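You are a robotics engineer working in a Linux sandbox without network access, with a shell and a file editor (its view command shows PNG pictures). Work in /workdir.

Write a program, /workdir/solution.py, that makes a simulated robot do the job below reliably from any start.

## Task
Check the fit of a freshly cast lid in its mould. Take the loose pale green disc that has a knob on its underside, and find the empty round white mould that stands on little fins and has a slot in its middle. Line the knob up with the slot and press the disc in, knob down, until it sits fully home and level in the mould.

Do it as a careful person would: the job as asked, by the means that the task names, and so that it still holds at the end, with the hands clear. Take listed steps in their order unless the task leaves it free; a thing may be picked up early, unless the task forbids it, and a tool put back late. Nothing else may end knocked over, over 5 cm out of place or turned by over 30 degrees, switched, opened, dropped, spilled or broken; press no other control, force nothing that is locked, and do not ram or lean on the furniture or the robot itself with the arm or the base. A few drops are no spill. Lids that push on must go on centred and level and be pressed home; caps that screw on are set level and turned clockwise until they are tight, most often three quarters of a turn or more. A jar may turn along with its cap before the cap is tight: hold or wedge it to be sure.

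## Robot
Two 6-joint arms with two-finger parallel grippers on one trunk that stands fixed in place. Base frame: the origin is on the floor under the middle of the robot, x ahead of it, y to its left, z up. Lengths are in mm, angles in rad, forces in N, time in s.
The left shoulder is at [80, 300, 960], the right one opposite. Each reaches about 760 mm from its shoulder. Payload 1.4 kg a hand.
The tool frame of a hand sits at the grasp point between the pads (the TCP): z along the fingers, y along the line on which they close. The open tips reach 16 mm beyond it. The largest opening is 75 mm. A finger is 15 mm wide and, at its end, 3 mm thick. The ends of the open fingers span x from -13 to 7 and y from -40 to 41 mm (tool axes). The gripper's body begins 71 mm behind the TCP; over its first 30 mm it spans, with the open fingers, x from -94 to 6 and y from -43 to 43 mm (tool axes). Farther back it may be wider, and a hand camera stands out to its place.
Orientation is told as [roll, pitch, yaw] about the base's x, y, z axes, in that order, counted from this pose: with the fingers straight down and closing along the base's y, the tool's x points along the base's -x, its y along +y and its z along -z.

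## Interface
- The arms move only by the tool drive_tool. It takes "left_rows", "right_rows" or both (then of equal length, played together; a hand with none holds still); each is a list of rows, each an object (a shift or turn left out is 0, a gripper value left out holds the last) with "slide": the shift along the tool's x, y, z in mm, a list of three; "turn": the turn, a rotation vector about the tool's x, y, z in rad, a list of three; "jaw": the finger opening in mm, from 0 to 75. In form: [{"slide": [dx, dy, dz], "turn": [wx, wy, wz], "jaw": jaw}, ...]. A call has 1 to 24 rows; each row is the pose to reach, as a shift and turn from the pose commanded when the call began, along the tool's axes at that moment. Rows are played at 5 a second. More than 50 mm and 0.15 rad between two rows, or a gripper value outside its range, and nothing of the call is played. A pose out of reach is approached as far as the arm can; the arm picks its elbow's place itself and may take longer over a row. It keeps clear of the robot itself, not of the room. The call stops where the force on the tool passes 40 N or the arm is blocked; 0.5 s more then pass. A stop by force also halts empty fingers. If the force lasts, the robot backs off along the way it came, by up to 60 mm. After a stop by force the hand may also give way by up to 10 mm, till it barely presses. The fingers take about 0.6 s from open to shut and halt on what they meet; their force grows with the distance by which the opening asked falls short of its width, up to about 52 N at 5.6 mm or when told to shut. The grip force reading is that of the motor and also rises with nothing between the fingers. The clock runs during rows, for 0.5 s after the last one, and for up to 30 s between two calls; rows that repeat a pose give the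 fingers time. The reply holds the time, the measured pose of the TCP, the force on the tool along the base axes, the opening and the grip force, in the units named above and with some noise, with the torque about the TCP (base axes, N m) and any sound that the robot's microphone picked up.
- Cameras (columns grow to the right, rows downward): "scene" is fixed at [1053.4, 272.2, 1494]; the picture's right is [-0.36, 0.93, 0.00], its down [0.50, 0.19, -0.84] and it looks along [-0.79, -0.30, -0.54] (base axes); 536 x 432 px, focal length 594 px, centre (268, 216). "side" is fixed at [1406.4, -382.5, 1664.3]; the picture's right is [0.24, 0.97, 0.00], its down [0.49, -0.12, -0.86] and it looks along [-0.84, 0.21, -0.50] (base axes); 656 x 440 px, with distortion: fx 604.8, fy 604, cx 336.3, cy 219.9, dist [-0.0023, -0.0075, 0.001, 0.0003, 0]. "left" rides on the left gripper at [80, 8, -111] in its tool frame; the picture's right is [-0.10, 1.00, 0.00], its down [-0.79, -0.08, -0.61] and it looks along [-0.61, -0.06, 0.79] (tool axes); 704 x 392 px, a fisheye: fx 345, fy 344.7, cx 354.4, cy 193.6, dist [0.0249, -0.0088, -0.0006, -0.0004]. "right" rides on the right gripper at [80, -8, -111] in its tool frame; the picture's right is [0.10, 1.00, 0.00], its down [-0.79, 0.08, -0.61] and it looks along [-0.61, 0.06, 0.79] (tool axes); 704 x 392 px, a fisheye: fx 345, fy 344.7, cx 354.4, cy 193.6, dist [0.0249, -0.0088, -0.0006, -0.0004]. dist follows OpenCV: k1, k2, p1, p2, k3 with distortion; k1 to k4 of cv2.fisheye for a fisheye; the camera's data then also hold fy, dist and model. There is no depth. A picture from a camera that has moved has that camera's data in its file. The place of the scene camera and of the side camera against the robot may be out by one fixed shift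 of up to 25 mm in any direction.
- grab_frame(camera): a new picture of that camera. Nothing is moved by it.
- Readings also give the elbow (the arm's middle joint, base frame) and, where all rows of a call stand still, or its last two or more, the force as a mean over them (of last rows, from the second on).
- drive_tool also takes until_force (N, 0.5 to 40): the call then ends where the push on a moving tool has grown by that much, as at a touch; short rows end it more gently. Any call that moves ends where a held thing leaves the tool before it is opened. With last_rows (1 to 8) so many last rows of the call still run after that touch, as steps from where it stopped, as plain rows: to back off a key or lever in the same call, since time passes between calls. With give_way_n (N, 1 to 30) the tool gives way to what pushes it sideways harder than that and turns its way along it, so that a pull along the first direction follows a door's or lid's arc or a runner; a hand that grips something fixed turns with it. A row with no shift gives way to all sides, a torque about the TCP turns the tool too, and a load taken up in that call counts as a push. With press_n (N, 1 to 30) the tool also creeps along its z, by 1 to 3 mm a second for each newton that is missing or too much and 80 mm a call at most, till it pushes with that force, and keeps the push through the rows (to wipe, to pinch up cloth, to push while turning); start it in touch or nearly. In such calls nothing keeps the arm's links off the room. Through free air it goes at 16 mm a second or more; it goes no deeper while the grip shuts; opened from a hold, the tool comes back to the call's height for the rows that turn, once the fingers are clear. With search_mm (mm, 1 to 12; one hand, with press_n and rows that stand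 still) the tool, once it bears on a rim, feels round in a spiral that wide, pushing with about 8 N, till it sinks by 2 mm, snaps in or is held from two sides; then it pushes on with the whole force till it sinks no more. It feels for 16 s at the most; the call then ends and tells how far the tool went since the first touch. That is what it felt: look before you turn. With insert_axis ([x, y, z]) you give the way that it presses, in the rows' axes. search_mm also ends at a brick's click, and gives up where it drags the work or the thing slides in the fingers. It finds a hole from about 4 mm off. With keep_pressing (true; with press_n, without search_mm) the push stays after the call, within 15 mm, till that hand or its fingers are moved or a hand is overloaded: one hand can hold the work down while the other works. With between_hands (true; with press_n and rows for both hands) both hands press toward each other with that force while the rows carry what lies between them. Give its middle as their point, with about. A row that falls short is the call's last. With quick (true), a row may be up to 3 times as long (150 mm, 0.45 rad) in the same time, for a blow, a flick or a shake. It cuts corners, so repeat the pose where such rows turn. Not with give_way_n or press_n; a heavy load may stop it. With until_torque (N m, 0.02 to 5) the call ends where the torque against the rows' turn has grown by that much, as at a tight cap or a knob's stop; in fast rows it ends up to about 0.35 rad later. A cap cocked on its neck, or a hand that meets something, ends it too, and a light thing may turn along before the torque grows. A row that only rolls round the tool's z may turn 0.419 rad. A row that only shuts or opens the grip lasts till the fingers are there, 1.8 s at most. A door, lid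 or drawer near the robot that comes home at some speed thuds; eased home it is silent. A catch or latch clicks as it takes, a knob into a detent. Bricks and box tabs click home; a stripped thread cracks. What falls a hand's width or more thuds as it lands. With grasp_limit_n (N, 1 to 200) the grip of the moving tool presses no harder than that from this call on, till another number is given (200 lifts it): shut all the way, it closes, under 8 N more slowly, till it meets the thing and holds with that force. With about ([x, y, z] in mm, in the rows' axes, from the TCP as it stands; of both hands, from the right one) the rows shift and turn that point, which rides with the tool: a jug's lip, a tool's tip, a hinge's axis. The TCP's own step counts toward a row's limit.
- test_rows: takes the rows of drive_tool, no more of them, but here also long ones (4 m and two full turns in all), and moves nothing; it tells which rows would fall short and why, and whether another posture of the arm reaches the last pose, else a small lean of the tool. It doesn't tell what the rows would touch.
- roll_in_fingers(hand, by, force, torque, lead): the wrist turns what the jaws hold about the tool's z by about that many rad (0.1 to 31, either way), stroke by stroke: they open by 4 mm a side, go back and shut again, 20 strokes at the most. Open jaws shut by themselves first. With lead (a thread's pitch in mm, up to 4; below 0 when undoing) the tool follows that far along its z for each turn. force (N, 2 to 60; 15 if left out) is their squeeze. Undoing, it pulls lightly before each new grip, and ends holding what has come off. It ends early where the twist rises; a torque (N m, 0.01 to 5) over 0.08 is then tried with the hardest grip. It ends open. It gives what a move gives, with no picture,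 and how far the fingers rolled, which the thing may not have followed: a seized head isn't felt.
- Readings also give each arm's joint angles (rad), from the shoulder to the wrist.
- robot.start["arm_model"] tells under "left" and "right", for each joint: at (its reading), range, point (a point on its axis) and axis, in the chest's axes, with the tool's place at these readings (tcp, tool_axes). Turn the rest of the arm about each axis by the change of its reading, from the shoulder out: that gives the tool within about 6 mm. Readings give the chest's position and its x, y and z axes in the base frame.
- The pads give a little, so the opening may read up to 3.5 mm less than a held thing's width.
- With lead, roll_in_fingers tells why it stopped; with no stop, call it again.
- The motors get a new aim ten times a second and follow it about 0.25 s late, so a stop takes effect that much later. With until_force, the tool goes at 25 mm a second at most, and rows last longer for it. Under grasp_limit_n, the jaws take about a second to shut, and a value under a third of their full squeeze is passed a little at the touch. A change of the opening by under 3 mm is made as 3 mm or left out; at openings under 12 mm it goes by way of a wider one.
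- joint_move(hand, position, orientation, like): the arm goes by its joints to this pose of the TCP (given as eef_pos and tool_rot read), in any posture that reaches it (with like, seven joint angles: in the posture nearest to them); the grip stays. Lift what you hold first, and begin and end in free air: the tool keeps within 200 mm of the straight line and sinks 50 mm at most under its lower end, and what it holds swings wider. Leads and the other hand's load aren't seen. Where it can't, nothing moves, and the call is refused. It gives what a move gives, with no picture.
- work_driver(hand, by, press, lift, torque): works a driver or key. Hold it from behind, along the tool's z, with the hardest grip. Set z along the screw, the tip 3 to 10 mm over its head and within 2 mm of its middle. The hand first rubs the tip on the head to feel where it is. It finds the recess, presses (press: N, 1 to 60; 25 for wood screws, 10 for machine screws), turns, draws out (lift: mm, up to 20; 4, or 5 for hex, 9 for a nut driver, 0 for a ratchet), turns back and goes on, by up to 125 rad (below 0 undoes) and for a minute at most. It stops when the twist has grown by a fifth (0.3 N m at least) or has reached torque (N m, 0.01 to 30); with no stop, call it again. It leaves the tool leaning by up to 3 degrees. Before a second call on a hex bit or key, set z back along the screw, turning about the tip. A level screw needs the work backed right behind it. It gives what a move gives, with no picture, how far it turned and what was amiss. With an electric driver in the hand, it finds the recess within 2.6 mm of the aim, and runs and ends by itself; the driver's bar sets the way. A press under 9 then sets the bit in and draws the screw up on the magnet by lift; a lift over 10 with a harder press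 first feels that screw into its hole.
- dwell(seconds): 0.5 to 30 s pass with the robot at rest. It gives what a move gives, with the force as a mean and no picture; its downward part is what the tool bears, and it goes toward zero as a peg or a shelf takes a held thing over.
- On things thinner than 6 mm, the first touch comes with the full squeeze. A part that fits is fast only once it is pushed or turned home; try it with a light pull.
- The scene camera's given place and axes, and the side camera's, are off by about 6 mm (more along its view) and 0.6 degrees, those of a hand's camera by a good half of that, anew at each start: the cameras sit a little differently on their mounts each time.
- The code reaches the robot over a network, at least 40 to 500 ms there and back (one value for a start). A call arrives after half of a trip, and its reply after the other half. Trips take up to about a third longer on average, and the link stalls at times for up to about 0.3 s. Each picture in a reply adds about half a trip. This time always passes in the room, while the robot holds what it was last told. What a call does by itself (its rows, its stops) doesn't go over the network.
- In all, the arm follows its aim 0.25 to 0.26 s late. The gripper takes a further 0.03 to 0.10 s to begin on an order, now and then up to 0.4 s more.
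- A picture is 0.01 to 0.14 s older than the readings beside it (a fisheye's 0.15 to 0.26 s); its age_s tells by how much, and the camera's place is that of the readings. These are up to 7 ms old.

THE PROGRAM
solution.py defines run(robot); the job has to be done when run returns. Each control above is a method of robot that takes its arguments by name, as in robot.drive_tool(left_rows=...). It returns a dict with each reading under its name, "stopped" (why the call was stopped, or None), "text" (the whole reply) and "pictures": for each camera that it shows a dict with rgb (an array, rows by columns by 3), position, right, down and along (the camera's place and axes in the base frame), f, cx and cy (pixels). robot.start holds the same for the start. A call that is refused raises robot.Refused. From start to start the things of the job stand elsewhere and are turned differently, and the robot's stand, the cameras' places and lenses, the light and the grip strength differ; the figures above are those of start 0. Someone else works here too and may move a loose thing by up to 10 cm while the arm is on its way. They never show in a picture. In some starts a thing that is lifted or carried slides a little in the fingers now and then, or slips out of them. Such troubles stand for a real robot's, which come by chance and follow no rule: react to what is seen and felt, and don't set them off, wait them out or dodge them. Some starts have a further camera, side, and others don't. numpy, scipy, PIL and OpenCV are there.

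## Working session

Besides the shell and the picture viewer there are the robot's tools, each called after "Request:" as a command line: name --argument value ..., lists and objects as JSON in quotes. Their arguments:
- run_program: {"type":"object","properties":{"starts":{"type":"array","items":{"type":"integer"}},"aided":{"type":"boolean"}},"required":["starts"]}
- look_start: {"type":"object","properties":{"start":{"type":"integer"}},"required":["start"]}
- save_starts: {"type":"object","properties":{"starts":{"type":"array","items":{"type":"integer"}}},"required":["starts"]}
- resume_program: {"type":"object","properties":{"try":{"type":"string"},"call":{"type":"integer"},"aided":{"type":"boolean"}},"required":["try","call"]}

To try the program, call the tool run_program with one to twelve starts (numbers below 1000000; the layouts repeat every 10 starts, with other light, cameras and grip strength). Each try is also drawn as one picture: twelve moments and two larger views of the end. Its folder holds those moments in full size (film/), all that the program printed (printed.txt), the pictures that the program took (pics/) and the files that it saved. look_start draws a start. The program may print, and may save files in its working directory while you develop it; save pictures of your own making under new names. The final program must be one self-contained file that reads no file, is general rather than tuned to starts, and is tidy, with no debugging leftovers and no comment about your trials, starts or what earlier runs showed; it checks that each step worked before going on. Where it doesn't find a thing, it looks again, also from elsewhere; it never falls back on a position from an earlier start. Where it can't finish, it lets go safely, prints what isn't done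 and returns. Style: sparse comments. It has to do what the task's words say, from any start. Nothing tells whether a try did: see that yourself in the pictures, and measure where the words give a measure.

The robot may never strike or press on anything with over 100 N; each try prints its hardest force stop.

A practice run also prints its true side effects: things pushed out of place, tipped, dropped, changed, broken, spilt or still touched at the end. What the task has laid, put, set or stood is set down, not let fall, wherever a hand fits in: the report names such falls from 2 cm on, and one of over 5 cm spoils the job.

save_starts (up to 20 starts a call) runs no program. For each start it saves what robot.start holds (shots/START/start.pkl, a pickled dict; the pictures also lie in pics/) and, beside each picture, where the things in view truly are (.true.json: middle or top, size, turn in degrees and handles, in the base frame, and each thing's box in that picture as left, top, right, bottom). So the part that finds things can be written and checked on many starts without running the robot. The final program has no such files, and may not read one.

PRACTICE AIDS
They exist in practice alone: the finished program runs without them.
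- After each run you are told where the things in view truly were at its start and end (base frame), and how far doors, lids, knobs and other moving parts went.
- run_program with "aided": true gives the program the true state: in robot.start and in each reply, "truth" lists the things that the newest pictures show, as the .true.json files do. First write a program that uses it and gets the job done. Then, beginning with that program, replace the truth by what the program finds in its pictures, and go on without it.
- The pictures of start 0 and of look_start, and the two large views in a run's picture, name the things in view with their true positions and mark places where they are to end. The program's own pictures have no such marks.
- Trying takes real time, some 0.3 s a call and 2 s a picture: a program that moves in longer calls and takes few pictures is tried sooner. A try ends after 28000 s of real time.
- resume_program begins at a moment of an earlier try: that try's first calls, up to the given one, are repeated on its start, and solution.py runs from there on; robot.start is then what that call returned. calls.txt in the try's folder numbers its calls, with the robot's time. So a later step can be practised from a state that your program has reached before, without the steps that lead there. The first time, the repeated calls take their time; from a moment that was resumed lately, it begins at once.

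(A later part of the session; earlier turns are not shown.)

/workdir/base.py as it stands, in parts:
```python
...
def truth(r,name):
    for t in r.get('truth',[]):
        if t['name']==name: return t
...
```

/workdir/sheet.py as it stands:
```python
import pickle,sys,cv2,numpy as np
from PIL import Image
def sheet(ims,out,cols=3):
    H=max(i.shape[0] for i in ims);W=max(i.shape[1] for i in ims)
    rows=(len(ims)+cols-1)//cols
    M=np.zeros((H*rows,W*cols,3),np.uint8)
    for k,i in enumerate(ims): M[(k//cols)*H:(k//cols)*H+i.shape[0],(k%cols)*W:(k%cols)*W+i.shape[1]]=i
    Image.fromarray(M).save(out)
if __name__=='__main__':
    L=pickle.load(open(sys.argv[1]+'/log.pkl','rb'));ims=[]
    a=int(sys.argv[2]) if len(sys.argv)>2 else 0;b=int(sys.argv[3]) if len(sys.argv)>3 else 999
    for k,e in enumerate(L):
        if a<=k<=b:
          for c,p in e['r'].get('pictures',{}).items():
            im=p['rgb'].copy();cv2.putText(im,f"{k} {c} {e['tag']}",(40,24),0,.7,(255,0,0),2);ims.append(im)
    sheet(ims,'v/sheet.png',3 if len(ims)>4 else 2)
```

Request:
run_program --starts '[4,8,6,10,13]' --aided true

```text
start 4: the program ran to its end; ended at 39 s after 26 calls; force stops 0; side effects: none; picture: runs/003_start4/film.png
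truly, at the start (base frame, mm): knobbed disc casting middle [544.0, -61.0, 913.0], turned -62.0 degrees; mould knob small top [593.0, 141.0, 930.0], turned -90.0 degrees; small finned lid mould middle [593.0, 141.0, 917.0], turned -90.0 degrees; mould drawer middle [553.0, 290.0, 775.0], slid to 0.0 (shut 0.0, open 360.0); thank-you card middle [655.0, 275.0, 900.0], turned -96.0 degrees; ink pad middle [649.0, 405.0, 907.0], turned -90.0 degrees; vibrator switch middle [625.0, -570.0, 929.0], turned to -0.0 degrees (shut 0.0, open 50.0); vibration dial middle [627.0, -622.0, 934.0], turned to 0.0 degrees (shut 0.0, open 120.0); finishing drawer middle [553.0, -290.0, 775.0], slid to 0.0 (shut 0.0, open 360.0); ink pad lid middle [722.0, 405.0, 903.0], turned to 180.0 degrees (shut 0.0, open 180.0)
truly, at the end (base frame, mm): knobbed disc casting middle [545.0, -61.0, 913.0], turned -62.0 degrees; mould knob small top [593.0, 141.0, 930.0], turned -90.0 degrees; small finned lid mould middle [593.0, 141.0, 917.0], turned -90.0 degrees; small flat lid mould middle [723.0, 120.0, 905.0], turned -90.0 degrees; thank-you card middle [655.0, 275.0, 900.0], turned -96.0 degrees; flat pot lid middle [718.0, 5.0, 903.0], turned -90.0 degrees; small candle middle [788.0, 197.0, 933.0], turned 10.0 degrees; mould drawer middle [553.0, 290.0, 775.0], slid to 0.0 (shut 0.0, open 360.0); ink pad middle [649.0, 405.0, 907.0], turned -90.0 degrees; fourth pin of the small stand middle [848.0, 249.0, 919.0], slid to 0.0 (shut -10.0, open 15.0); ink pad lid middle [722.0, 405.0, 903.0], turned to 180.0 degrees (shut 0.0, open 180.0); large candle middle [871.0, 96.0, 937.0], turned -75.0 degrees; flat disc casting middle [752.0, -109.0, 912.0], turned -90.0 degrees; large flat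 lid mould middle [752.0, -109.0, 907.0], turned -90.0 degrees; wooden wick middle [895.0, 234.0, 984.0], turned -91.0 degrees; small candle mould middle [894.0, 237.0, 950.0], turned -104.0 degrees
truly, parts that move: mould drawer slides from 0 (shut) to 360 (open) mm: 0 at the start, 0 to 0 on the way, 0 at the end; vibrator switch turns from 0 (shut) to 50 (open) degrees: -0 at the start, -0 to -0 on the way, -0 at the end; vibration dial turns from 0 (shut) to 120 (open) degrees: 0 at the start, 0 to 0 on the way, 0 at the end; finishing drawer slides from 0 (shut) to 360 (open) mm: 0 at the start, 0 to 0 on the way, 0 at the end; ink pad lid turns from 0 (shut) to 180 (open) degrees: 180 at the start, 180 to 180 on the way, 180 at the end; small stand spiral plate turns from -25 (shut) to 40 (open) degrees: 0 at the start, 0 to 0 on the way, 0 at the end; fourth pin of the small stand slides from -10 (shut) to 15 (open) mm: 0 at the start, 0 to 0 on the way, 0 at the end
0  right t 4.0 cmd [ 502.86  -81.32 1029.53] err [-0.96 -1.18  2.37] [ 0.31 -0.3  -0.11] F [-3.1, -2.3, -2.0] w 74.9 0.0 None []
2  right t 6.7 cmd [515.47 -75.09 960.82] err [-0.57 -0.41 -6.02] [-0.24  0.67 -0.07] F [5.8, 1.9, 2.0] w 74.9 0.2 None []
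4  right t 8.9 cmd [482.21 -91.94 941.  ] err [ 0.69 -0.26 -6.  ] [-0.33  0.84 -0.13] F [3.6, 1.7, -0.4] w 74.9 0.0 None []
6  right t 11.9 cmd [475.15 -56.4  941.  ] err [ 0.35 -0.1   1.1 ] [ 0.17 -0.2   0.49] F [-3.5, -3.6, -1.2] w 74.9 0.1 None []
8  right t 15.6 cmd [ 506.09 -119.19  941.  ] err [-2.09 -0.91  3.  ] [ 0.07 -0.44 -0.54] F [-4.6, -2.2, -1.1] w 74.9 0.1 None []
10  right t 17.7 cmd [ 506.09 -119.19  936.  ] err [ 0.21 -0.61 -3.2 ] [-0.57  0.38 -0.26] F [3.9, 0.8, 0.1] w 74.9 0.1 None []
12  right t 20.6 cmd [482.21 -91.94 936.  ] err [ 1.49 -2.36 -0.3 ] [-0.32 -0.17  0.12] F [3.6, 1.5, 1.1] w 74.9 0.1 None []
14  right t 23.4 cmd [475.15 -56.4  936.  ] err [-0.25 -1.    2.6 ] [ 0.37 -0.32  0.21] F [-2.9, -3.9, -0.8] w 74.9 0.0 None []
16  right t 25.8 cmd [ 475.15  -56.4  1016.  ] err [ 1.65 -1.3  -8.5 ] [-0.31  0.42  0.2 ] F [0.5, 0.1, -1.8] w 74.9 0.0 None []
17  right t 28.7 cmd [ 330. -330. 1030.] err [ 1.  -1.1 -5.9] [-0.26  0.59 -0.12] F [2.4, -0.9, 0.0] w 74.9 0.1 None []
18  left t 31.6 cmd [ 533.  171. 1025.] err [-1.6  0.8  6.2] [-0.21 -0.24  0.21] F [0.3, 0.6, 1.5] w 74.9 0.1 None []
20  left t 33.9 cmd [535.5  158.15 975.  ] err [-2.5   2.05  3.9 ] [-0.17 -0.35 -0.22] F [0.4, 1.5, 1.6] w 74.9 0.1 None []
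22  left t 36.2 cmd [573.83 146.72 980.  ] err [-2.53  1.38  2.9 ] [-0.27 -0.68 -0.33] F [-4.6, 1.9, -1.5] w 74.9 0.1 None []
24  left t 38.4 cmd [578.63 145.29 963.  ] err [-1.73  1.31  3.1 ] [-0.05  0.03 -0.16] F [-1.5, 1.0, -0.1] w 74.9 0.0 None []

start 8: the program ran to its end; ended at 28 s after 26 calls; force stops 0; side effects: mould knob small is still touched; picture: runs/003_start8/film.png
truly, at the start (base frame, mm): knobbed disc casting middle [481.0, -140.0, 913.0], turned 106.0 degrees; mould knob small top [444.0, 51.0, 930.0], turned 73.0 degrees; small finned lid mould middle [444.0, 51.0, 917.0], turned 73.0 degrees; mould drawer middle [553.0, 240.0, 775.0], slid to 0.0 (shut 0.0, open 360.0); ink pad middle [649.0, 355.0, 907.0], turned -90.0 degrees; thank-you card middle [655.0, 225.0, 900.0], turned -96.0 degrees; ink pad lid middle [722.0, 355.0, 903.0], turned to 180.0 degrees (shut 0.0, open 180.0); finishing drawer middle [553.0, -340.0, 775.0], slid to 0.0 (shut 0.0, open 360.0); gift box lid middle [675.0, 510.0, 910.0], turned -87.0 degrees; vibrator switch middle [625.0, -620.0, 929.0], turned to -0.0 degrees (shut 0.0, open 50.0)
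truly, at the end (base frame, mm): knobbed disc casting middle [481.0, -140.0, 913.0], turned 106.0 degrees; mould knob small top [476.0, 41.0, 930.0], turned 93.0 degrees; small finned lid mould middle [476.0, 41.0, 917.0], turned 93.0 degrees; mould drawer middle [553.0, 240.0, 775.0], slid to 0.0 (shut 0.0, open 360.0); thank-you card middle [655.0, 225.0, 900.0], turned -96.0 degrees; small flat lid mould middle [723.0, 70.0, 905.0], turned -90.0 degrees; flat pot lid middle [718.0, -45.0, 903.0], turned -90.0 degrees; finishing drawer middle [553.0, -340.0, 775.0], slid to 0.0 (shut 0.0, open 360.0); small candle middle [788.0, 147.0, 933.0], turned 10.0 degrees; ink pad middle [649.0, 355.0, 907.0], turned -90.0 degrees; flat disc casting middle [752.0, -159.0, 912.0], turned -90.0 degrees; large flat lid mould middle [752.0, -159.0, 907.0], turned -90.0 degrees; ink pad lid middle [722.0, 355.0, 903.0], turned to 180.0 degrees (shut 0.0, open 180.0); vibrator switch middle [625.0, -620.0, 929.0], turned to -0.0 degrees (shut 0.0, open 50.0); fourth pin of the small stand middle [848.0, 199.0, 919.0], slid to 0.0 (shut -10.0, open 15.0); large candle middle [871.0, 46.0, 937.0], turned -75.0 degrees
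truly, parts that move: mould drawer slides from 0 (shut) to 360 (open) mm: 0 at the start, 0 to 0 on the way, 0 at the end; ink pad lid turns from 0 (shut) to 180 (open) degrees: 180 at the start, 180 to 180 on the way, 180 at the end; finishing drawer slides from 0 (shut) to 360 (open) mm: 0 at the start, 0 to 0 on the way, 0 at the end; vibrator switch turns from 0 (shut) to 50 (open) degrees: -0 at the start, -0 to -0 on the way, -0 at the end; fourth pin of the small stand slides from -10 (shut) to 15 (open) mm: 0 at the start, 0 to 0 on the way, 0 at the end
0  right t 3.2 cmd [ 438.11 -156.3  1029.53] err [-1.41 -1.6   0.77] [-0.08  0.21  0.1 ] F [-2.3, -0.5, -1.3] w 74.9 0.1 None []
2  right t 4.9 cmd [ 451.26 -151.3   960.82] err [ 1.14 -0.5  -0.52] [-0.17  0.45 -0.01] F [2.5, 1.5, -0.1] w 74.9 0.1 None []
4  right t 6.3 cmd [ 415.57 -164.87  941.  ] err [ 0.83 -1.43  0.7 ] [-0.16  0.22 -0.21] F [3.0, 1.3, 0.4] w 74.9 0.1 None []
6  right t 8.6 cmd [ 411.9  -128.82  941.  ] err [-0.2  -1.68  0.6 ] [ 0.1  -0.33  0.26] F [-2.1, -2.7, -0.4] w 74.9 0.1 None []
8  right t 11.4 cmd [ 436.77 -194.25  941.  ] err [-0.17 -0.65 -0.2 ] [-0.24 -0.14 -0.29] F [-3.4, 1.1, -0.2] w 74.9 0.0 None []
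10  right t 12.7 cmd [ 436.77 -194.25  936.  ] err [ 0.63 -0.45 -2.1 ] [-0.56  0.12  0.04] F [3.6, 1.2, 0.4] w 74.9 0.0 None []
12  right t 14.8 cmd [ 415.57 -164.87  936.  ] err [ 1.13 -0.03 -1.3 ] [-0.16  0.24  0.07] F [2.5, 0.5, 0.7] w 74.9 0.0 None []
14  right t 16.9 cmd [ 411.9  -128.82  936.  ] err [-0.1  -1.18 -0.2 ] [-0.   -0.    0.37] F [-1.9, -2.1, 0.2] w 74.9 0.1 None []
16  right t 18.4 cmd [ 411.9  -128.82 1016.  ] err [ 1.   -0.38 -5.9 ] [-0.36  0.69  0.34] F [-0.8, -1.1, -1.7] w 74.9 0.1 None []
17  right t 20.6 cmd [ 330. -330. 1030.] err [ 1.2 -1.4 -1.2] [-0.26 -0.21 -0.41] F [-2.1, 1.0, -2.0] w 74.9 0.0 None []
18  left t 23.1 cmd [ 384.   81. 1025.] err [-0.9  0.7  2.2] [-0.33  0.21  0.08] F [1.3, -0.4, 1.5] w 74.9 0.1 None []
20  left t 24.6 cmd [393.66  83.64 975.  ] err [-0.06  0.36  5.  ] [-0.13 -0.37  0.05] F [-0.7, -0.5, 2.2] w 74.9 0.0 None []
22  left t 26.1 cmd [427.22  61.88 980.  ] err [-2.92 -0.68  1.4 ] [-0.32 -0.11 -0.61] F [-4.1, 2.4, 0.0] w 74.9 0.0 None []
24  left t 27.4 cmd [431.41  59.16 963.  ] err [ 0.29 -4.76 16.7 ] [-1.73 -1.52 -1.07] F [-2.7, 1.9, 4.5] w 74.9 0.0 None []

start 6: the program ran to its end; ended at 30 s after 28 calls; force stops 0; side effects: none; picture: runs/003_start6/film.png
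truly, at the start (base frame, mm): knobbed disc casting middle [498.0, -103.0, 913.0], turned -79.0 degrees; mould knob small top [598.0, 243.0, 930.0], turned -132.0 degrees; small finned lid mould middle [598.0, 243.0, 917.0], turned -132.0 degrees; mould drawer middle [603.0, 390.0, 775.0], slid to 0.0 (shut 0.0, open 360.0); finishing drawer middle [603.0, -190.0, 775.0], slid to 0.0 (shut 0.0, open 360.0); thank-you card middle [705.0, 375.0, 900.0], turned -96.0 degrees; vibrator switch middle [675.0, -470.0, 929.0], turned to -0.0 degrees (shut 0.0, open 50.0); vibration dial middle [677.0, -522.0, 934.0], turned to 0.0 degrees (shut 0.0, open 120.0); ink pad middle [699.0, 505.0, 907.0], turned -90.0 degrees
truly, at the end (base frame, mm): knobbed disc casting middle [514.0, -17.0, 913.0], turned -73.0 degrees; mould knob small top [598.0, 243.0, 930.0], turned -132.0 degrees; small finned lid mould middle [598.0, 243.0, 917.0], turned -132.0 degrees; thank-you card middle [705.0, 375.0, 900.0], turned -96.0 degrees; small flat lid mould middle [773.0, 220.0, 905.0], turned -90.0 degrees; flat pot lid middle [768.0, 105.0, 903.0], turned -90.0 degrees; mould drawer middle [603.0, 390.0, 775.0], slid to 0.0 (shut 0.0, open 360.0); small candle middle [838.0, 297.0, 933.0], turned 10.0 degrees; ink pad middle [699.0, 505.0, 907.0], turned -90.0 degrees; ink pad lid middle [772.0, 505.0, 903.0], turned to 180.0 degrees (shut 0.0, open 180.0); fourth pin of the small stand middle [898.0, 349.0, 919.0], slid to 0.0 (shut -10.0, open 15.0); flat disc casting middle [802.0, -9.0, 912.0], turned -90.0 degrees; large flat lid mould middle [802.0, -9.0, 907.0], turned -90.0 degrees; large candle middle [921.0, 196.0, 937.0], turned -75.0 degrees; first pin of the small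 stand middle [933.0, 291.0, 919.0], slid to 0.0 (shut -10.0, open 15.0); wooden wick middle [945.0, 334.0, 984.0], turned -91.0 degrees
truly, parts that move: mould drawer slides from 0 (shut) to 360 (open) mm: 0 at the start, 0 to 0 on the way, 0 at the end; finishing drawer slides from 0 (shut) to 360 (open) mm: 0 at the start, 0 to 0 on the way, 0 at the end; vibrator switch turns from 0 (shut) to 50 (open) degrees: -0 at the start, -0 to -0 on the way, -0 at the end; vibration dial turns from 0 (shut) to 120 (open) degrees: 0 at the start, 0 to 0 on the way, 0 at the end; ink pad lid turns from 0 (shut) to 180 (open) degrees: 180 at the start, 180 to 180 on the way, 180 at the end; fourth pin of the small stand slides from -10 (shut) to 15 (open) mm: 0 at the start, 0 to 0 on the way, 0 at the end; first pin of the small stand slides from -10 (shut) to 15 (open) mm: 0 at the start, 0 to 0 on the way, 0 at the end
0  right t 1.6 cmd [ 276.2 -298.  1020. ] err [-0.8 -0.5 -2.1] [0.17 0.62 0.16] F [0.5, -0.2, -1.7] w 75.0 0.0 None []
1  left t 3.1 cmd [ 275.2  300.3 1020. ] err [ 1.6 -0.4 -5.4] [-0.11  0.5  -0.26] F [0.4, 0.5, -2.4] w 75.0 0.1 None []
2  right t 5.7 cmd [ 456.15 -121.82 1029.53] err [-3.95 -1.88  1.67] [ 0.13  0.17 -0.59] F [-4.2, -2.4, -2.2] w 75.0 0.0 None []
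4  right t 7.4 cmd [ 468.98 -116.05  960.82] err [ 0.92  1.15 -1.12] [-0.17  0.58 -0.47] F [4.4, 1.6, 0.4] w 75.0 0.1 None []
6  right t 8.8 cmd [454.6  -54.03 941.  ] err [1.8  0.33 8.  ] [ 0.53 -0.51 -0.32] F [1.0, 0.0, 1.5] w 75.0 0.1 None []
8  right t 10.9 cmd [444.04 -19.37 941.  ] err [-0.44 -1.43  1.  ] [ 0.44 -0.06  0.31] F [-2.1, -4.0, -0.5] w 75.0 0.0 None []
10  right t 13.8 cmd [481.07 -78.77 941.  ] err [-0.47  0.97  2.2 ] [ 0.08 -0.13 -0.2 ] F [-4.6, 0.0, 0.2] w 75.0 0.1 None []
12  right t 15.0 cmd [481.07 -78.77 936.  ] err [ 0.73  0.97 -5.1 ] [-0.84  0.6  -0.16] F [3.9, 2.2, 1.1] w 75.0 0.1 None []
14  right t 17.1 cmd [454.6  -54.03 936.  ] err [ 1.2  -0.87 -5.  ] [-0.25  0.72  0.32] F [3.2, 1.1, 0.2] w 75.0 0.1 None []
16  right t 19.1 cmd [444.04 -19.37 936.  ] err [ 0.16 -1.63  2.  ] [ 0.3  -0.11  0.61] F [-2.9, -3.6, -1.0] w 75.0 0.1 None []
18  right t 20.6 cmd [ 444.04  -19.37 1016.  ] err [-0.34 -1.83 -7.3 ] [-0.49  0.61  0.44] F [0.8, -0.1, -2.2] w 75.0 0.1 None []
19  right t 23.3 cmd [ 330. -330. 1030.] err [-0.2  1.3 -1. ] [-0.1  -0.38 -0.34] F [-2.3, 1.3, -1.9] w 75.0 0.1 None []
20  left t 25.7 cmd [ 538.  273. 1025.] err [-2.7  1.4  0.7] [-0.03  0.4   0.57] F [-4.0, 1.1, -2.4] w 75.0 0.1 None []
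22  left t 27.2 cmd [538.33 249.32 975.  ] err [1.57 0.48 7.1 ] [ 0.19 -0.23 -0.09] F [-0.1, 0.5, 1.7] w 75.0 0.1 None []
24  left t 28.6 cmd [578.11 245.11 980.  ] err [-0.41  1.29  3.6 ] [ 0.07 -0.74 -0.07] F [-3.8, 0.2, -0.9] w 75.0 0.1 None []
26  left t 29.9 cmd [583.08 244.58 963.  ] err [1.42 1.32 7.1 ] [ 0.07 -0.74 -0.07] F [0.5, 0.3, 1.4] w 75.0 0.0 None []

start 10: the program ran to its end; ended at 30 s after 26 calls; force stops 0; side effects: none; picture: runs/003_start10/film.png
truly, at the start (base frame, mm): knobbed disc casting middle [475.0, -160.0, 913.0], turned 179.0 degrees; mould knob small top [546.0, 5.0, 930.0], turned 124.0 degrees; ink pad middle [649.0, 305.0, 907.0], turned -90.0 degrees; mould drawer middle [553.0, 190.0, 775.0], slid to 0.0 (shut 0.0, open 360.0); thank-you card middle [655.0, 175.0, 900.0], turned -96.0 degrees; small finned lid mould middle [546.0, 5.0, 917.0], turned 124.0 degrees; gift box lid middle [675.0, 460.0, 910.0], turned -87.0 degrees; finishing drawer middle [553.0, -390.0, 775.0], slid to 0.0 (shut 0.0, open 360.0); ink pad lid middle [722.0, 305.0, 903.0], turned to 180.0 degrees (shut 0.0, open 180.0)
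truly, at the end (base frame, mm): knobbed disc casting middle [462.0, -244.0, 913.0], turned 179.0 degrees; mould knob small top [546.0, 5.0, 930.0], turned 124.0 degrees; small finned lid mould middle [546.0, 5.0, 917.0], turned 124.0 degrees; small flat lid mould middle [723.0, 20.0, 905.0], turned -90.0 degrees; thank-you card middle [655.0, 175.0, 900.0], turned -96.0 degrees; flat pot lid middle [718.0, -95.0, 903.0], turned -90.0 degrees; mould drawer middle [553.0, 190.0, 775.0], slid to 0.0 (shut 0.0, open 360.0); small candle middle [788.0, 97.0, 933.0], turned 10.0 degrees; flat disc casting middle [752.0, -209.0, 912.0], turned -90.0 degrees; large flat lid mould middle [752.0, -209.0, 907.0], turned -90.0 degrees; ink pad middle [649.0, 305.0, 907.0], turned -90.0 degrees; large candle middle [871.0, -4.0, 937.0], turned -75.0 degrees; finishing drawer middle [553.0, -390.0, 775.0], slid to 0.0 (shut 0.0, open 360.0); fourth pin of the small stand middle [848.0, 149.0, 919.0], slid to 0.0 (shut -10.0, open 15.0); ink pad lid middle [722.0, 305.0, 903.0], turned to 180.0 degrees (shut 0.0, open 180.0); wooden wick middle [895.0, 134.0, 984.0], turned -91.0 degrees
truly, parts that move: mould drawer slides from 0 (shut) to 360 (open) mm: 0 at the start, 0 to 0 on the way, 0 at the end; finishing drawer slides from 0 (shut) to 360 (open) mm: 0 at the start, 0 to 0 on the way, 0 at the end; ink pad lid turns from 0 (shut) to 180 (open) degrees: 180 at the start, 180 to 180 on the way, 180 at the end; vibrator switch turns from 0 (shut) to 50 (open) degrees: -0 at the start, -0 to -0 on the way, -0 at the end; fourth pin of the small stand slides from -10 (shut) to 15 (open) mm: 0 at the start, 0 to 0 on the way, 0 at the end
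0  right t 3.0 cmd [ 431.52 -174.67 1029.53] err [-4.32 -1.63 -0.13] [-0.16  0.48  0.27] F [-2.2, -1.3, -1.8] w 75.0 0.0 None []
2  right t 4.9 cmd [ 444.85 -170.17  960.82] err [ 0.75  0.07 -0.52] [-0.11  0.71 -0.13] F [2.9, 0.3, 0.9] w 75.0 0.0 None []
4  right t 6.8 cmd [ 392.67 -253.66  941.  ] err [1.13 0.66 0.3 ] [ 0.08  0.22 -0.01] F [2.8, 1.1, 1.2] w 75.0 0.0 None []
6  right t 9.1 cmd [ 397.13 -217.7   941.  ] err [-0.43 -0.5  -1.1 ] [ 0.12 -0.19  0.29] F [0.9, -1.3, -0.3] w 75.0 0.1 None []
8  right t 12.2 cmd [ 406.79 -287.03  941.  ] err [-1.59  1.03 -0.8 ] [-0.03 -0.26 -0.45] F [-2.6, 2.0, -0.9] w 75.0 0.1 None []
10  right t 13.7 cmd [ 406.79 -287.03  936.  ] err [ 0.11  0.23 -0.2 ] [-0.38  0.49 -0.  ] F [3.4, 0.4, 0.1] w 75.0 0.1 None []
12  right t 16.0 cmd [ 392.67 -253.66  936.  ] err [ 0.33 -1.24 -1.5 ] [0.15 0.13 0.21] F [2.7, 0.3, 0.0] w 75.0 0.1 None []
14  right t 18.3 cmd [ 397.13 -217.7   936.  ] err [-0.73 -1.5  -0.7 ] [0.26 0.02 0.51] F [-1.9, -2.1, -1.0] w 75.0 0.0 None []
16  right t 20.0 cmd [ 397.13 -217.7  1016.  ] err [-0.43 -1.3  -4.8 ] [-0.07  0.64  0.45] F [0.3, -1.2, -2.1] w 75.0 0.1 None []
17  right t 22.1 cmd [ 330. -330. 1030.] err [-1.7  0.2  0.2] [-0.05 -0.21 -0.43] F [-1.8, 0.4, -2.5] w 75.0 0.1 None []
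18  left t 24.9 cmd [ 486.   35. 1025.] err [-1.7  3.3  4.5] [-0.4   0.23  0.41] F [-1.9, 1.5, 0.1] w 75.0 0.2 None []
20  left t 26.6 cmd [494.71  36.13 975.  ] err [-0.01 -1.03  6.9 ] [-0.4  -0.14 -0.06] F [-0.5, -0.2, 1.4] w 75.0 0.0 None []
22  left t 28.3 cmd [528.9   15.38 980.  ] err [-0.1  -0.58  4.3 ] [-0.44 -0.32  0.03] F [-5.3, 2.2, -1.6] w 75.0 0.1 None []
24  left t 29.8 cmd [533.18  12.78 963.  ] err [ 0.32 -1.18  7.6 ] [-0.38 -0.22  0.03] F [-0.1, -0.4, 1.9] w 75.0 0.1 None []

start 13: the program ran to its end; ended at 31 s after 28 calls; force stops 0; side effects: none; picture: runs/003_start13/film.png
truly, at the start (base frame, mm): knobbed disc casting middle [561.0, -104.0, 913.0], turned -34.0 degrees; mould knob small top [677.0, 41.0, 930.0], turned -175.0 degrees; finishing drawer middle [703.0, -390.0, 775.0], slid to 0.0 (shut 0.0, open 360.0); mould drawer middle [703.0, 190.0, 775.0], slid to 0.0 (shut 0.0, open 360.0); small finned lid mould middle [677.0, 41.0, 917.0], turned -175.0 degrees; ink pad middle [799.0, 305.0, 907.0], turned -90.0 degrees; thank-you card middle [805.0, 175.0, 900.0], turned -96.0 degrees
truly, at the end (base frame, mm): knobbed disc casting middle [561.0, -104.0, 913.0], turned -34.0 degrees; mould knob small top [677.0, 41.0, 930.0], turned -175.0 degrees; small finned lid mould middle [677.0, 41.0, 917.0], turned -175.0 degrees; thank-you card middle [805.0, 175.0, 900.0], turned -96.0 degrees; small flat lid mould middle [873.0, 20.0, 905.0], turned -90.0 degrees; mould drawer middle [703.0, 190.0, 775.0], slid to 0.0 (shut 0.0, open 360.0); flat pot lid middle [868.0, -95.0, 903.0], turned -90.0 degrees; small candle middle [938.0, 97.0, 933.0], turned 10.0 degrees; ink pad middle [799.0, 305.0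, 907.0], turned -90.0 degrees; ink pad lid middle [872.0, 305.0, 903.0], turned to 180.0 degrees (shut 0.0, open 180.0); flat disc casting middle [902.0, -209.0, 912.0], turned -90.0 degrees; large flat lid mould middle [902.0, -209.0, 907.0], turned -90.0 degrees; large candle middle [1021.0, -4.0, 937.0], turned -75.0 degrees; wooden wick middle [1045.0, 134.0, 984.0], turned -91.0 degrees; wick bar middle [1045.0, 134.0, 987.0], turned -91.0 degrees; small candle mould middle [1044.0, 137.0, 950.0], turned -104.0 degrees
truly, parts that move: finishing drawer slides from 0 (shut) to 360 (open) mm: 0 at the start, 0 to 0 on the way, 0 at the end; mould drawer slides from 0 (shut) to 360 (open) mm: 0 at the start, 0 to 0 on the way, 0 at the end; ink pad lid turns from 0 (shut) to 180 (open) degrees: 180 at the start, 180 to 180 on the way, 180 at the end; fourth pin of the small stand slides from -10 (shut) to 15 (open) mm: 0 at the start, 0 to 0 on the way, 0 at the end
0  right t 1.6 cmd [ 369.4 -302.9 1020. ] err [-0.2  0.  -3.8] [-0.    0.5   0.11] F [-1.1, -1.2, -2.9] w 75.0 0.0 None []
1  left t 3.2 cmd [ 364.5  303.1 1020. ] err [ 0.7 -0.1 -5.5] [0.17 0.28 0.22] F [1.2, -0.1, 0.2] w 75.0 0.1 None []
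2  right t 5.5 cmd [ 518.27 -120.72 1029.53] err [-3.57 -3.18  1.47] [-0.13  0.07 -0.35] F [-6.4, -4.1, -2.5] w 75.0 0.1 None []
4  right t 7.3 cmd [ 531.37 -115.59  960.82] err [-0.97 -0.61 -4.92] [-0.16  0.76 -0.16] F [6.3, 2.3, 0.9] w 75.0 0.1 None []
6  right t 8.8 cmd [ 495.81 -129.5   941.  ] err [-0.51 -0.5  -4.7 ] [-0.35  1.01 -0.12] F [3.5, 1.6, 0.0] w 75.0 0.1 None []
8  right t 10.9 cmd [491.79 -93.49 941.  ] err [ 0.21 -1.01  2.9 ] [ 0.55 -0.28  0.4 ] F [-2.9, -4.7, -1.0] w 75.0 0.1 None []
10  right t 13.8 cmd [ 517.3  -158.68  941.  ] err [-0.9   0.88  2.2 ] [ 0.17 -0.28 -0.1 ] F [-3.2, 1.1, -0.7] w 75.0 0.1 None []
12  right t 15.1 cmd [ 517.3  -158.68  936.  ] err [-1.1   0.88 -7.1 ] [-0.55  1.04  0.11] F [4.1, 0.9, 0.0] w 75.0 0.1 None []
14  right t 17.2 cmd [ 495.81 -129.5   936.  ] err [-0.11 -2.3  -5.1 ] [-0.05  0.77 -0.01] F [3.8, 1.0, -0.8] w 75.0 0.1 None []
16  right t 19.3 cmd [491.79 -93.49 936.  ] err [ 0.11 -1.81  2.8 ] [ 0.29 -0.46  0.16] F [-2.9, -3.9, -1.2] w 75.0 0.1 None []
18  right t 20.8 cmd [ 491.79  -93.49 1016.  ] err [ 1.31 -0.91 -7.6 ] [-0.42  0.58  0.25] F [1.0, -0.4, -2.1] w 75.0 0.1 None []
19  right t 23.5 cmd [ 330. -330. 1030.] err [-0.7  0.4 -4.4] [ 0.1   0.36 -0.07] F [-2.2, 2.1, -4.8] w 75.0 0.1 None []
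20  left t 26.3 cmd [ 617.   71. 1025.] err [-2.4  2.1  3.3] [-0.17  0.19  0.61] F [1.8, 0.1, 1.0] w 75.0 0.1 None []
22  left t 27.8 cmd [621.68  64.22 975.  ] err [1.42 1.28 8.4 ] [-0.34 -0.27  0.31] F [1.7, -0.3, 1.8] w 75.0 0.1 None []
24  left t 29.3 cmd [658.56  48.74 980.  ] err [0.34 1.06 5.2 ] [-0.34 -0.27  0.2 ] F [-6.9, 2.6, -2.1] w 75.0 0.2 None []
26  left t 30.6 cmd [663.17  46.81 963.  ] err [0.13 0.69 9.1 ] [-0.3  -0.17  0.2 ] F [1.1, -0.8, 2.0] w 75.0 0.1 None []
```

```bash
cd /workdir; ls runs
```

```text
002_start0
003_start10
003_start13
003_start4
003_start6
003_start8
```

```bash
cd /workdir; python3 -c "
from base import *
from sheet import sheet
ims=[]
for s,ks in [(8,[5,7,13,21,23,25]),(4,[3,5,13,21,23,25]),(6,[5,7,15,23,25,27]),(10,[3,5,13,21,23,25]),(13,[5,7,15,23,25,27])]:
  L=pickle.load(open(f'runs/003_start{s}/log.pkl','rb'))
  for k in ks:
    p=list(L[k]['r']['pictures'].values())[0]
    im=np.ascontiguousarray(p['rgb'][::-1,::-1][130:,190:520]);cv2.putText(im,f'{s}:{k}',(4,20),0,.6,(255,0,0),2);ims.append(im)
  print([ (k,truth(e['r'],'knobbed disc casting')['tilt']) for k,e in enumerate(L) if truth(e['r'],'knobbed disc casting') and k%4==1])
  if s==8: print([ (k,truth(e['r'],'mould knob small')) for k,e in enumerate(L) if k>19])
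sheet(ims,'v/a.png',6)
"
```

```text
[(1, 0), (5, 0), (9, 0), (13, 0), (17, 0), (21, 0), (25, 0)]
[(20, {'name': 'mould knob small', 'top': [444.0, 51.0, 930.0], 'size': [49.0, 49.0], 'yaw': 73.0}), (21, {'name': 'mould knob small', 'top': [444.0, 51.0, 930.0], 'size': [49.0, 49.0], 'yaw': 73.0}), (22, {'name': 'mould knob small', 'top': [469.0, 43.0, 930.0], 'size': [49.0, 49.0], 'yaw': 87.0}), (23, {'name': 'mould knob small', 'top': [469.0, 43.0, 930.0], 'size': [49.0, 49.0], 'yaw': 87.0}), (24, {'name': 'mould knob small', 'top': [476.0, 41.0, 930.0], 'size': [49.0, 49.0], 'yaw': 93.0}), (25, {'name': 'mould knob small', 'top': [476.0, 41.0, 930.0], 'size': [49.0, 49.0], 'yaw': 93.0})]
[(1, 0), (5, 0), (9, 0), (13, 0), (17, 0), (21, 0), (25, 0)]
[(1, 0), (5, 34), (9, 34), (13, 34), (17, 34), (21, 34), (25, 34)]
[(1, 0), (5, 34), (9, 34), (13, 34), (17, 34), (21, 34), (25, 34)]
[(1, 0), (5, 0), (9, 0), (13, 0), (17, 0), (21, 0), (25, 0)]
```

View /workdir/v/a.png

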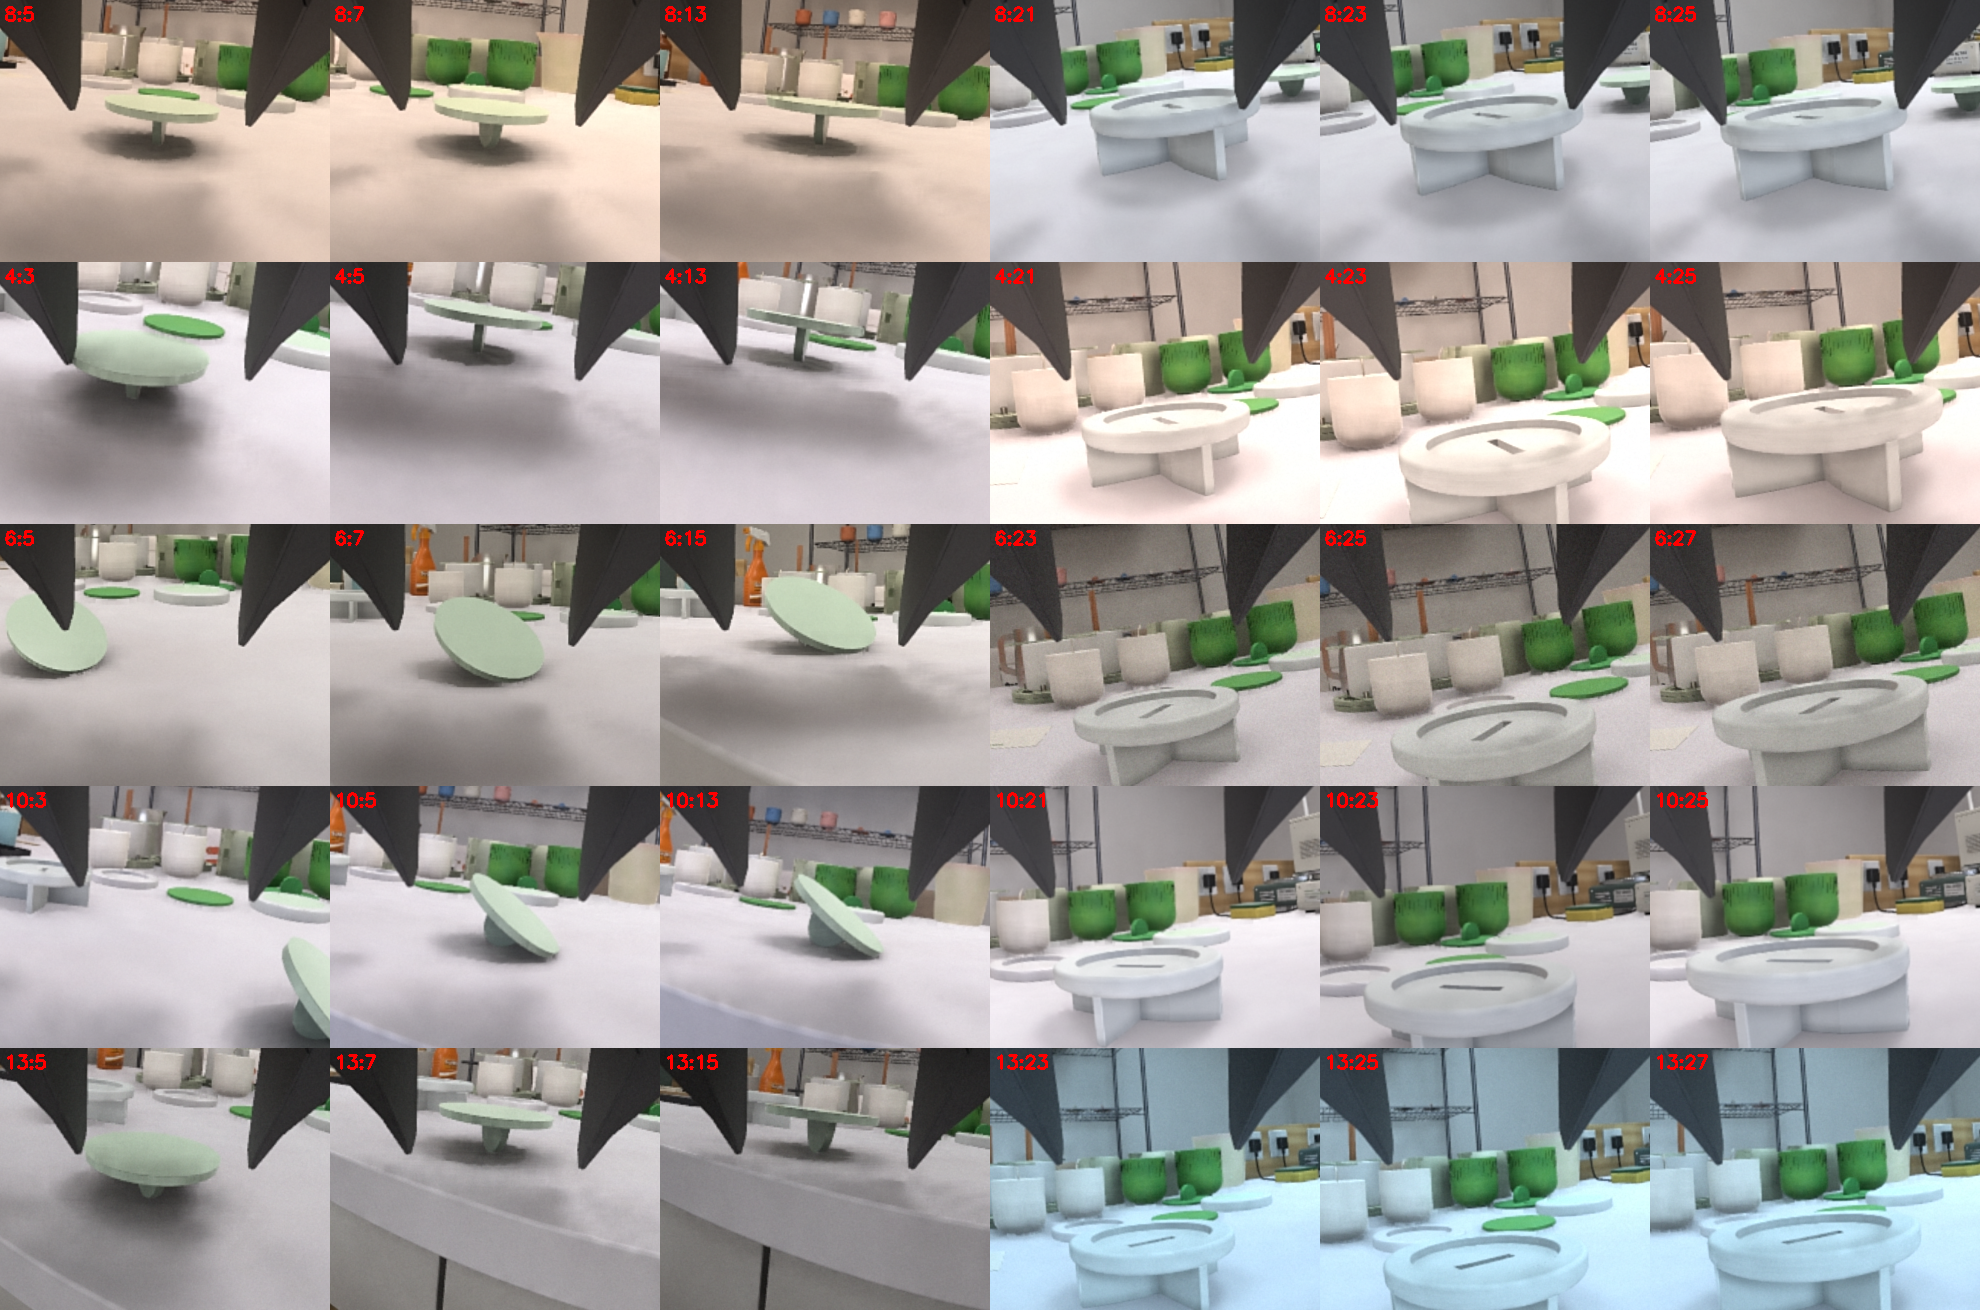

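```bash
cd /workdir; python3 -c "
from base import *
from sheet import sheet
ims=[]
for s,k,x,y,z in [(4,25,372,285,4),(10,25,345,330,4),(8,25,355,280,4),(13,15,365,215,9),(10,5,380,265,9),(8,7,350,250,9)]:
  L=pickle.load(open(f'runs/003_start{s}/log.pkl','rb'))
  im=np.ascontiguousarray(list(L[k]['r']['pictures'].values())[0]['rgb'][::-1,::-1])
  M=np.array([[z,0,480-z*x],[0,z,300-z*y]],float)
  o=cv2.warpAffine(im,M,(960,600),flags=cv2.INTER_CUBIC).astype(float)
  lo,hi=np.percentile(o,[4,99.5]);ims.append(np.clip((o-lo)/(hi-lo)*255,0,255).astype(np.uint8))
sheet(ims,'v/a.png',2)
"
```

```text
(no output)
```

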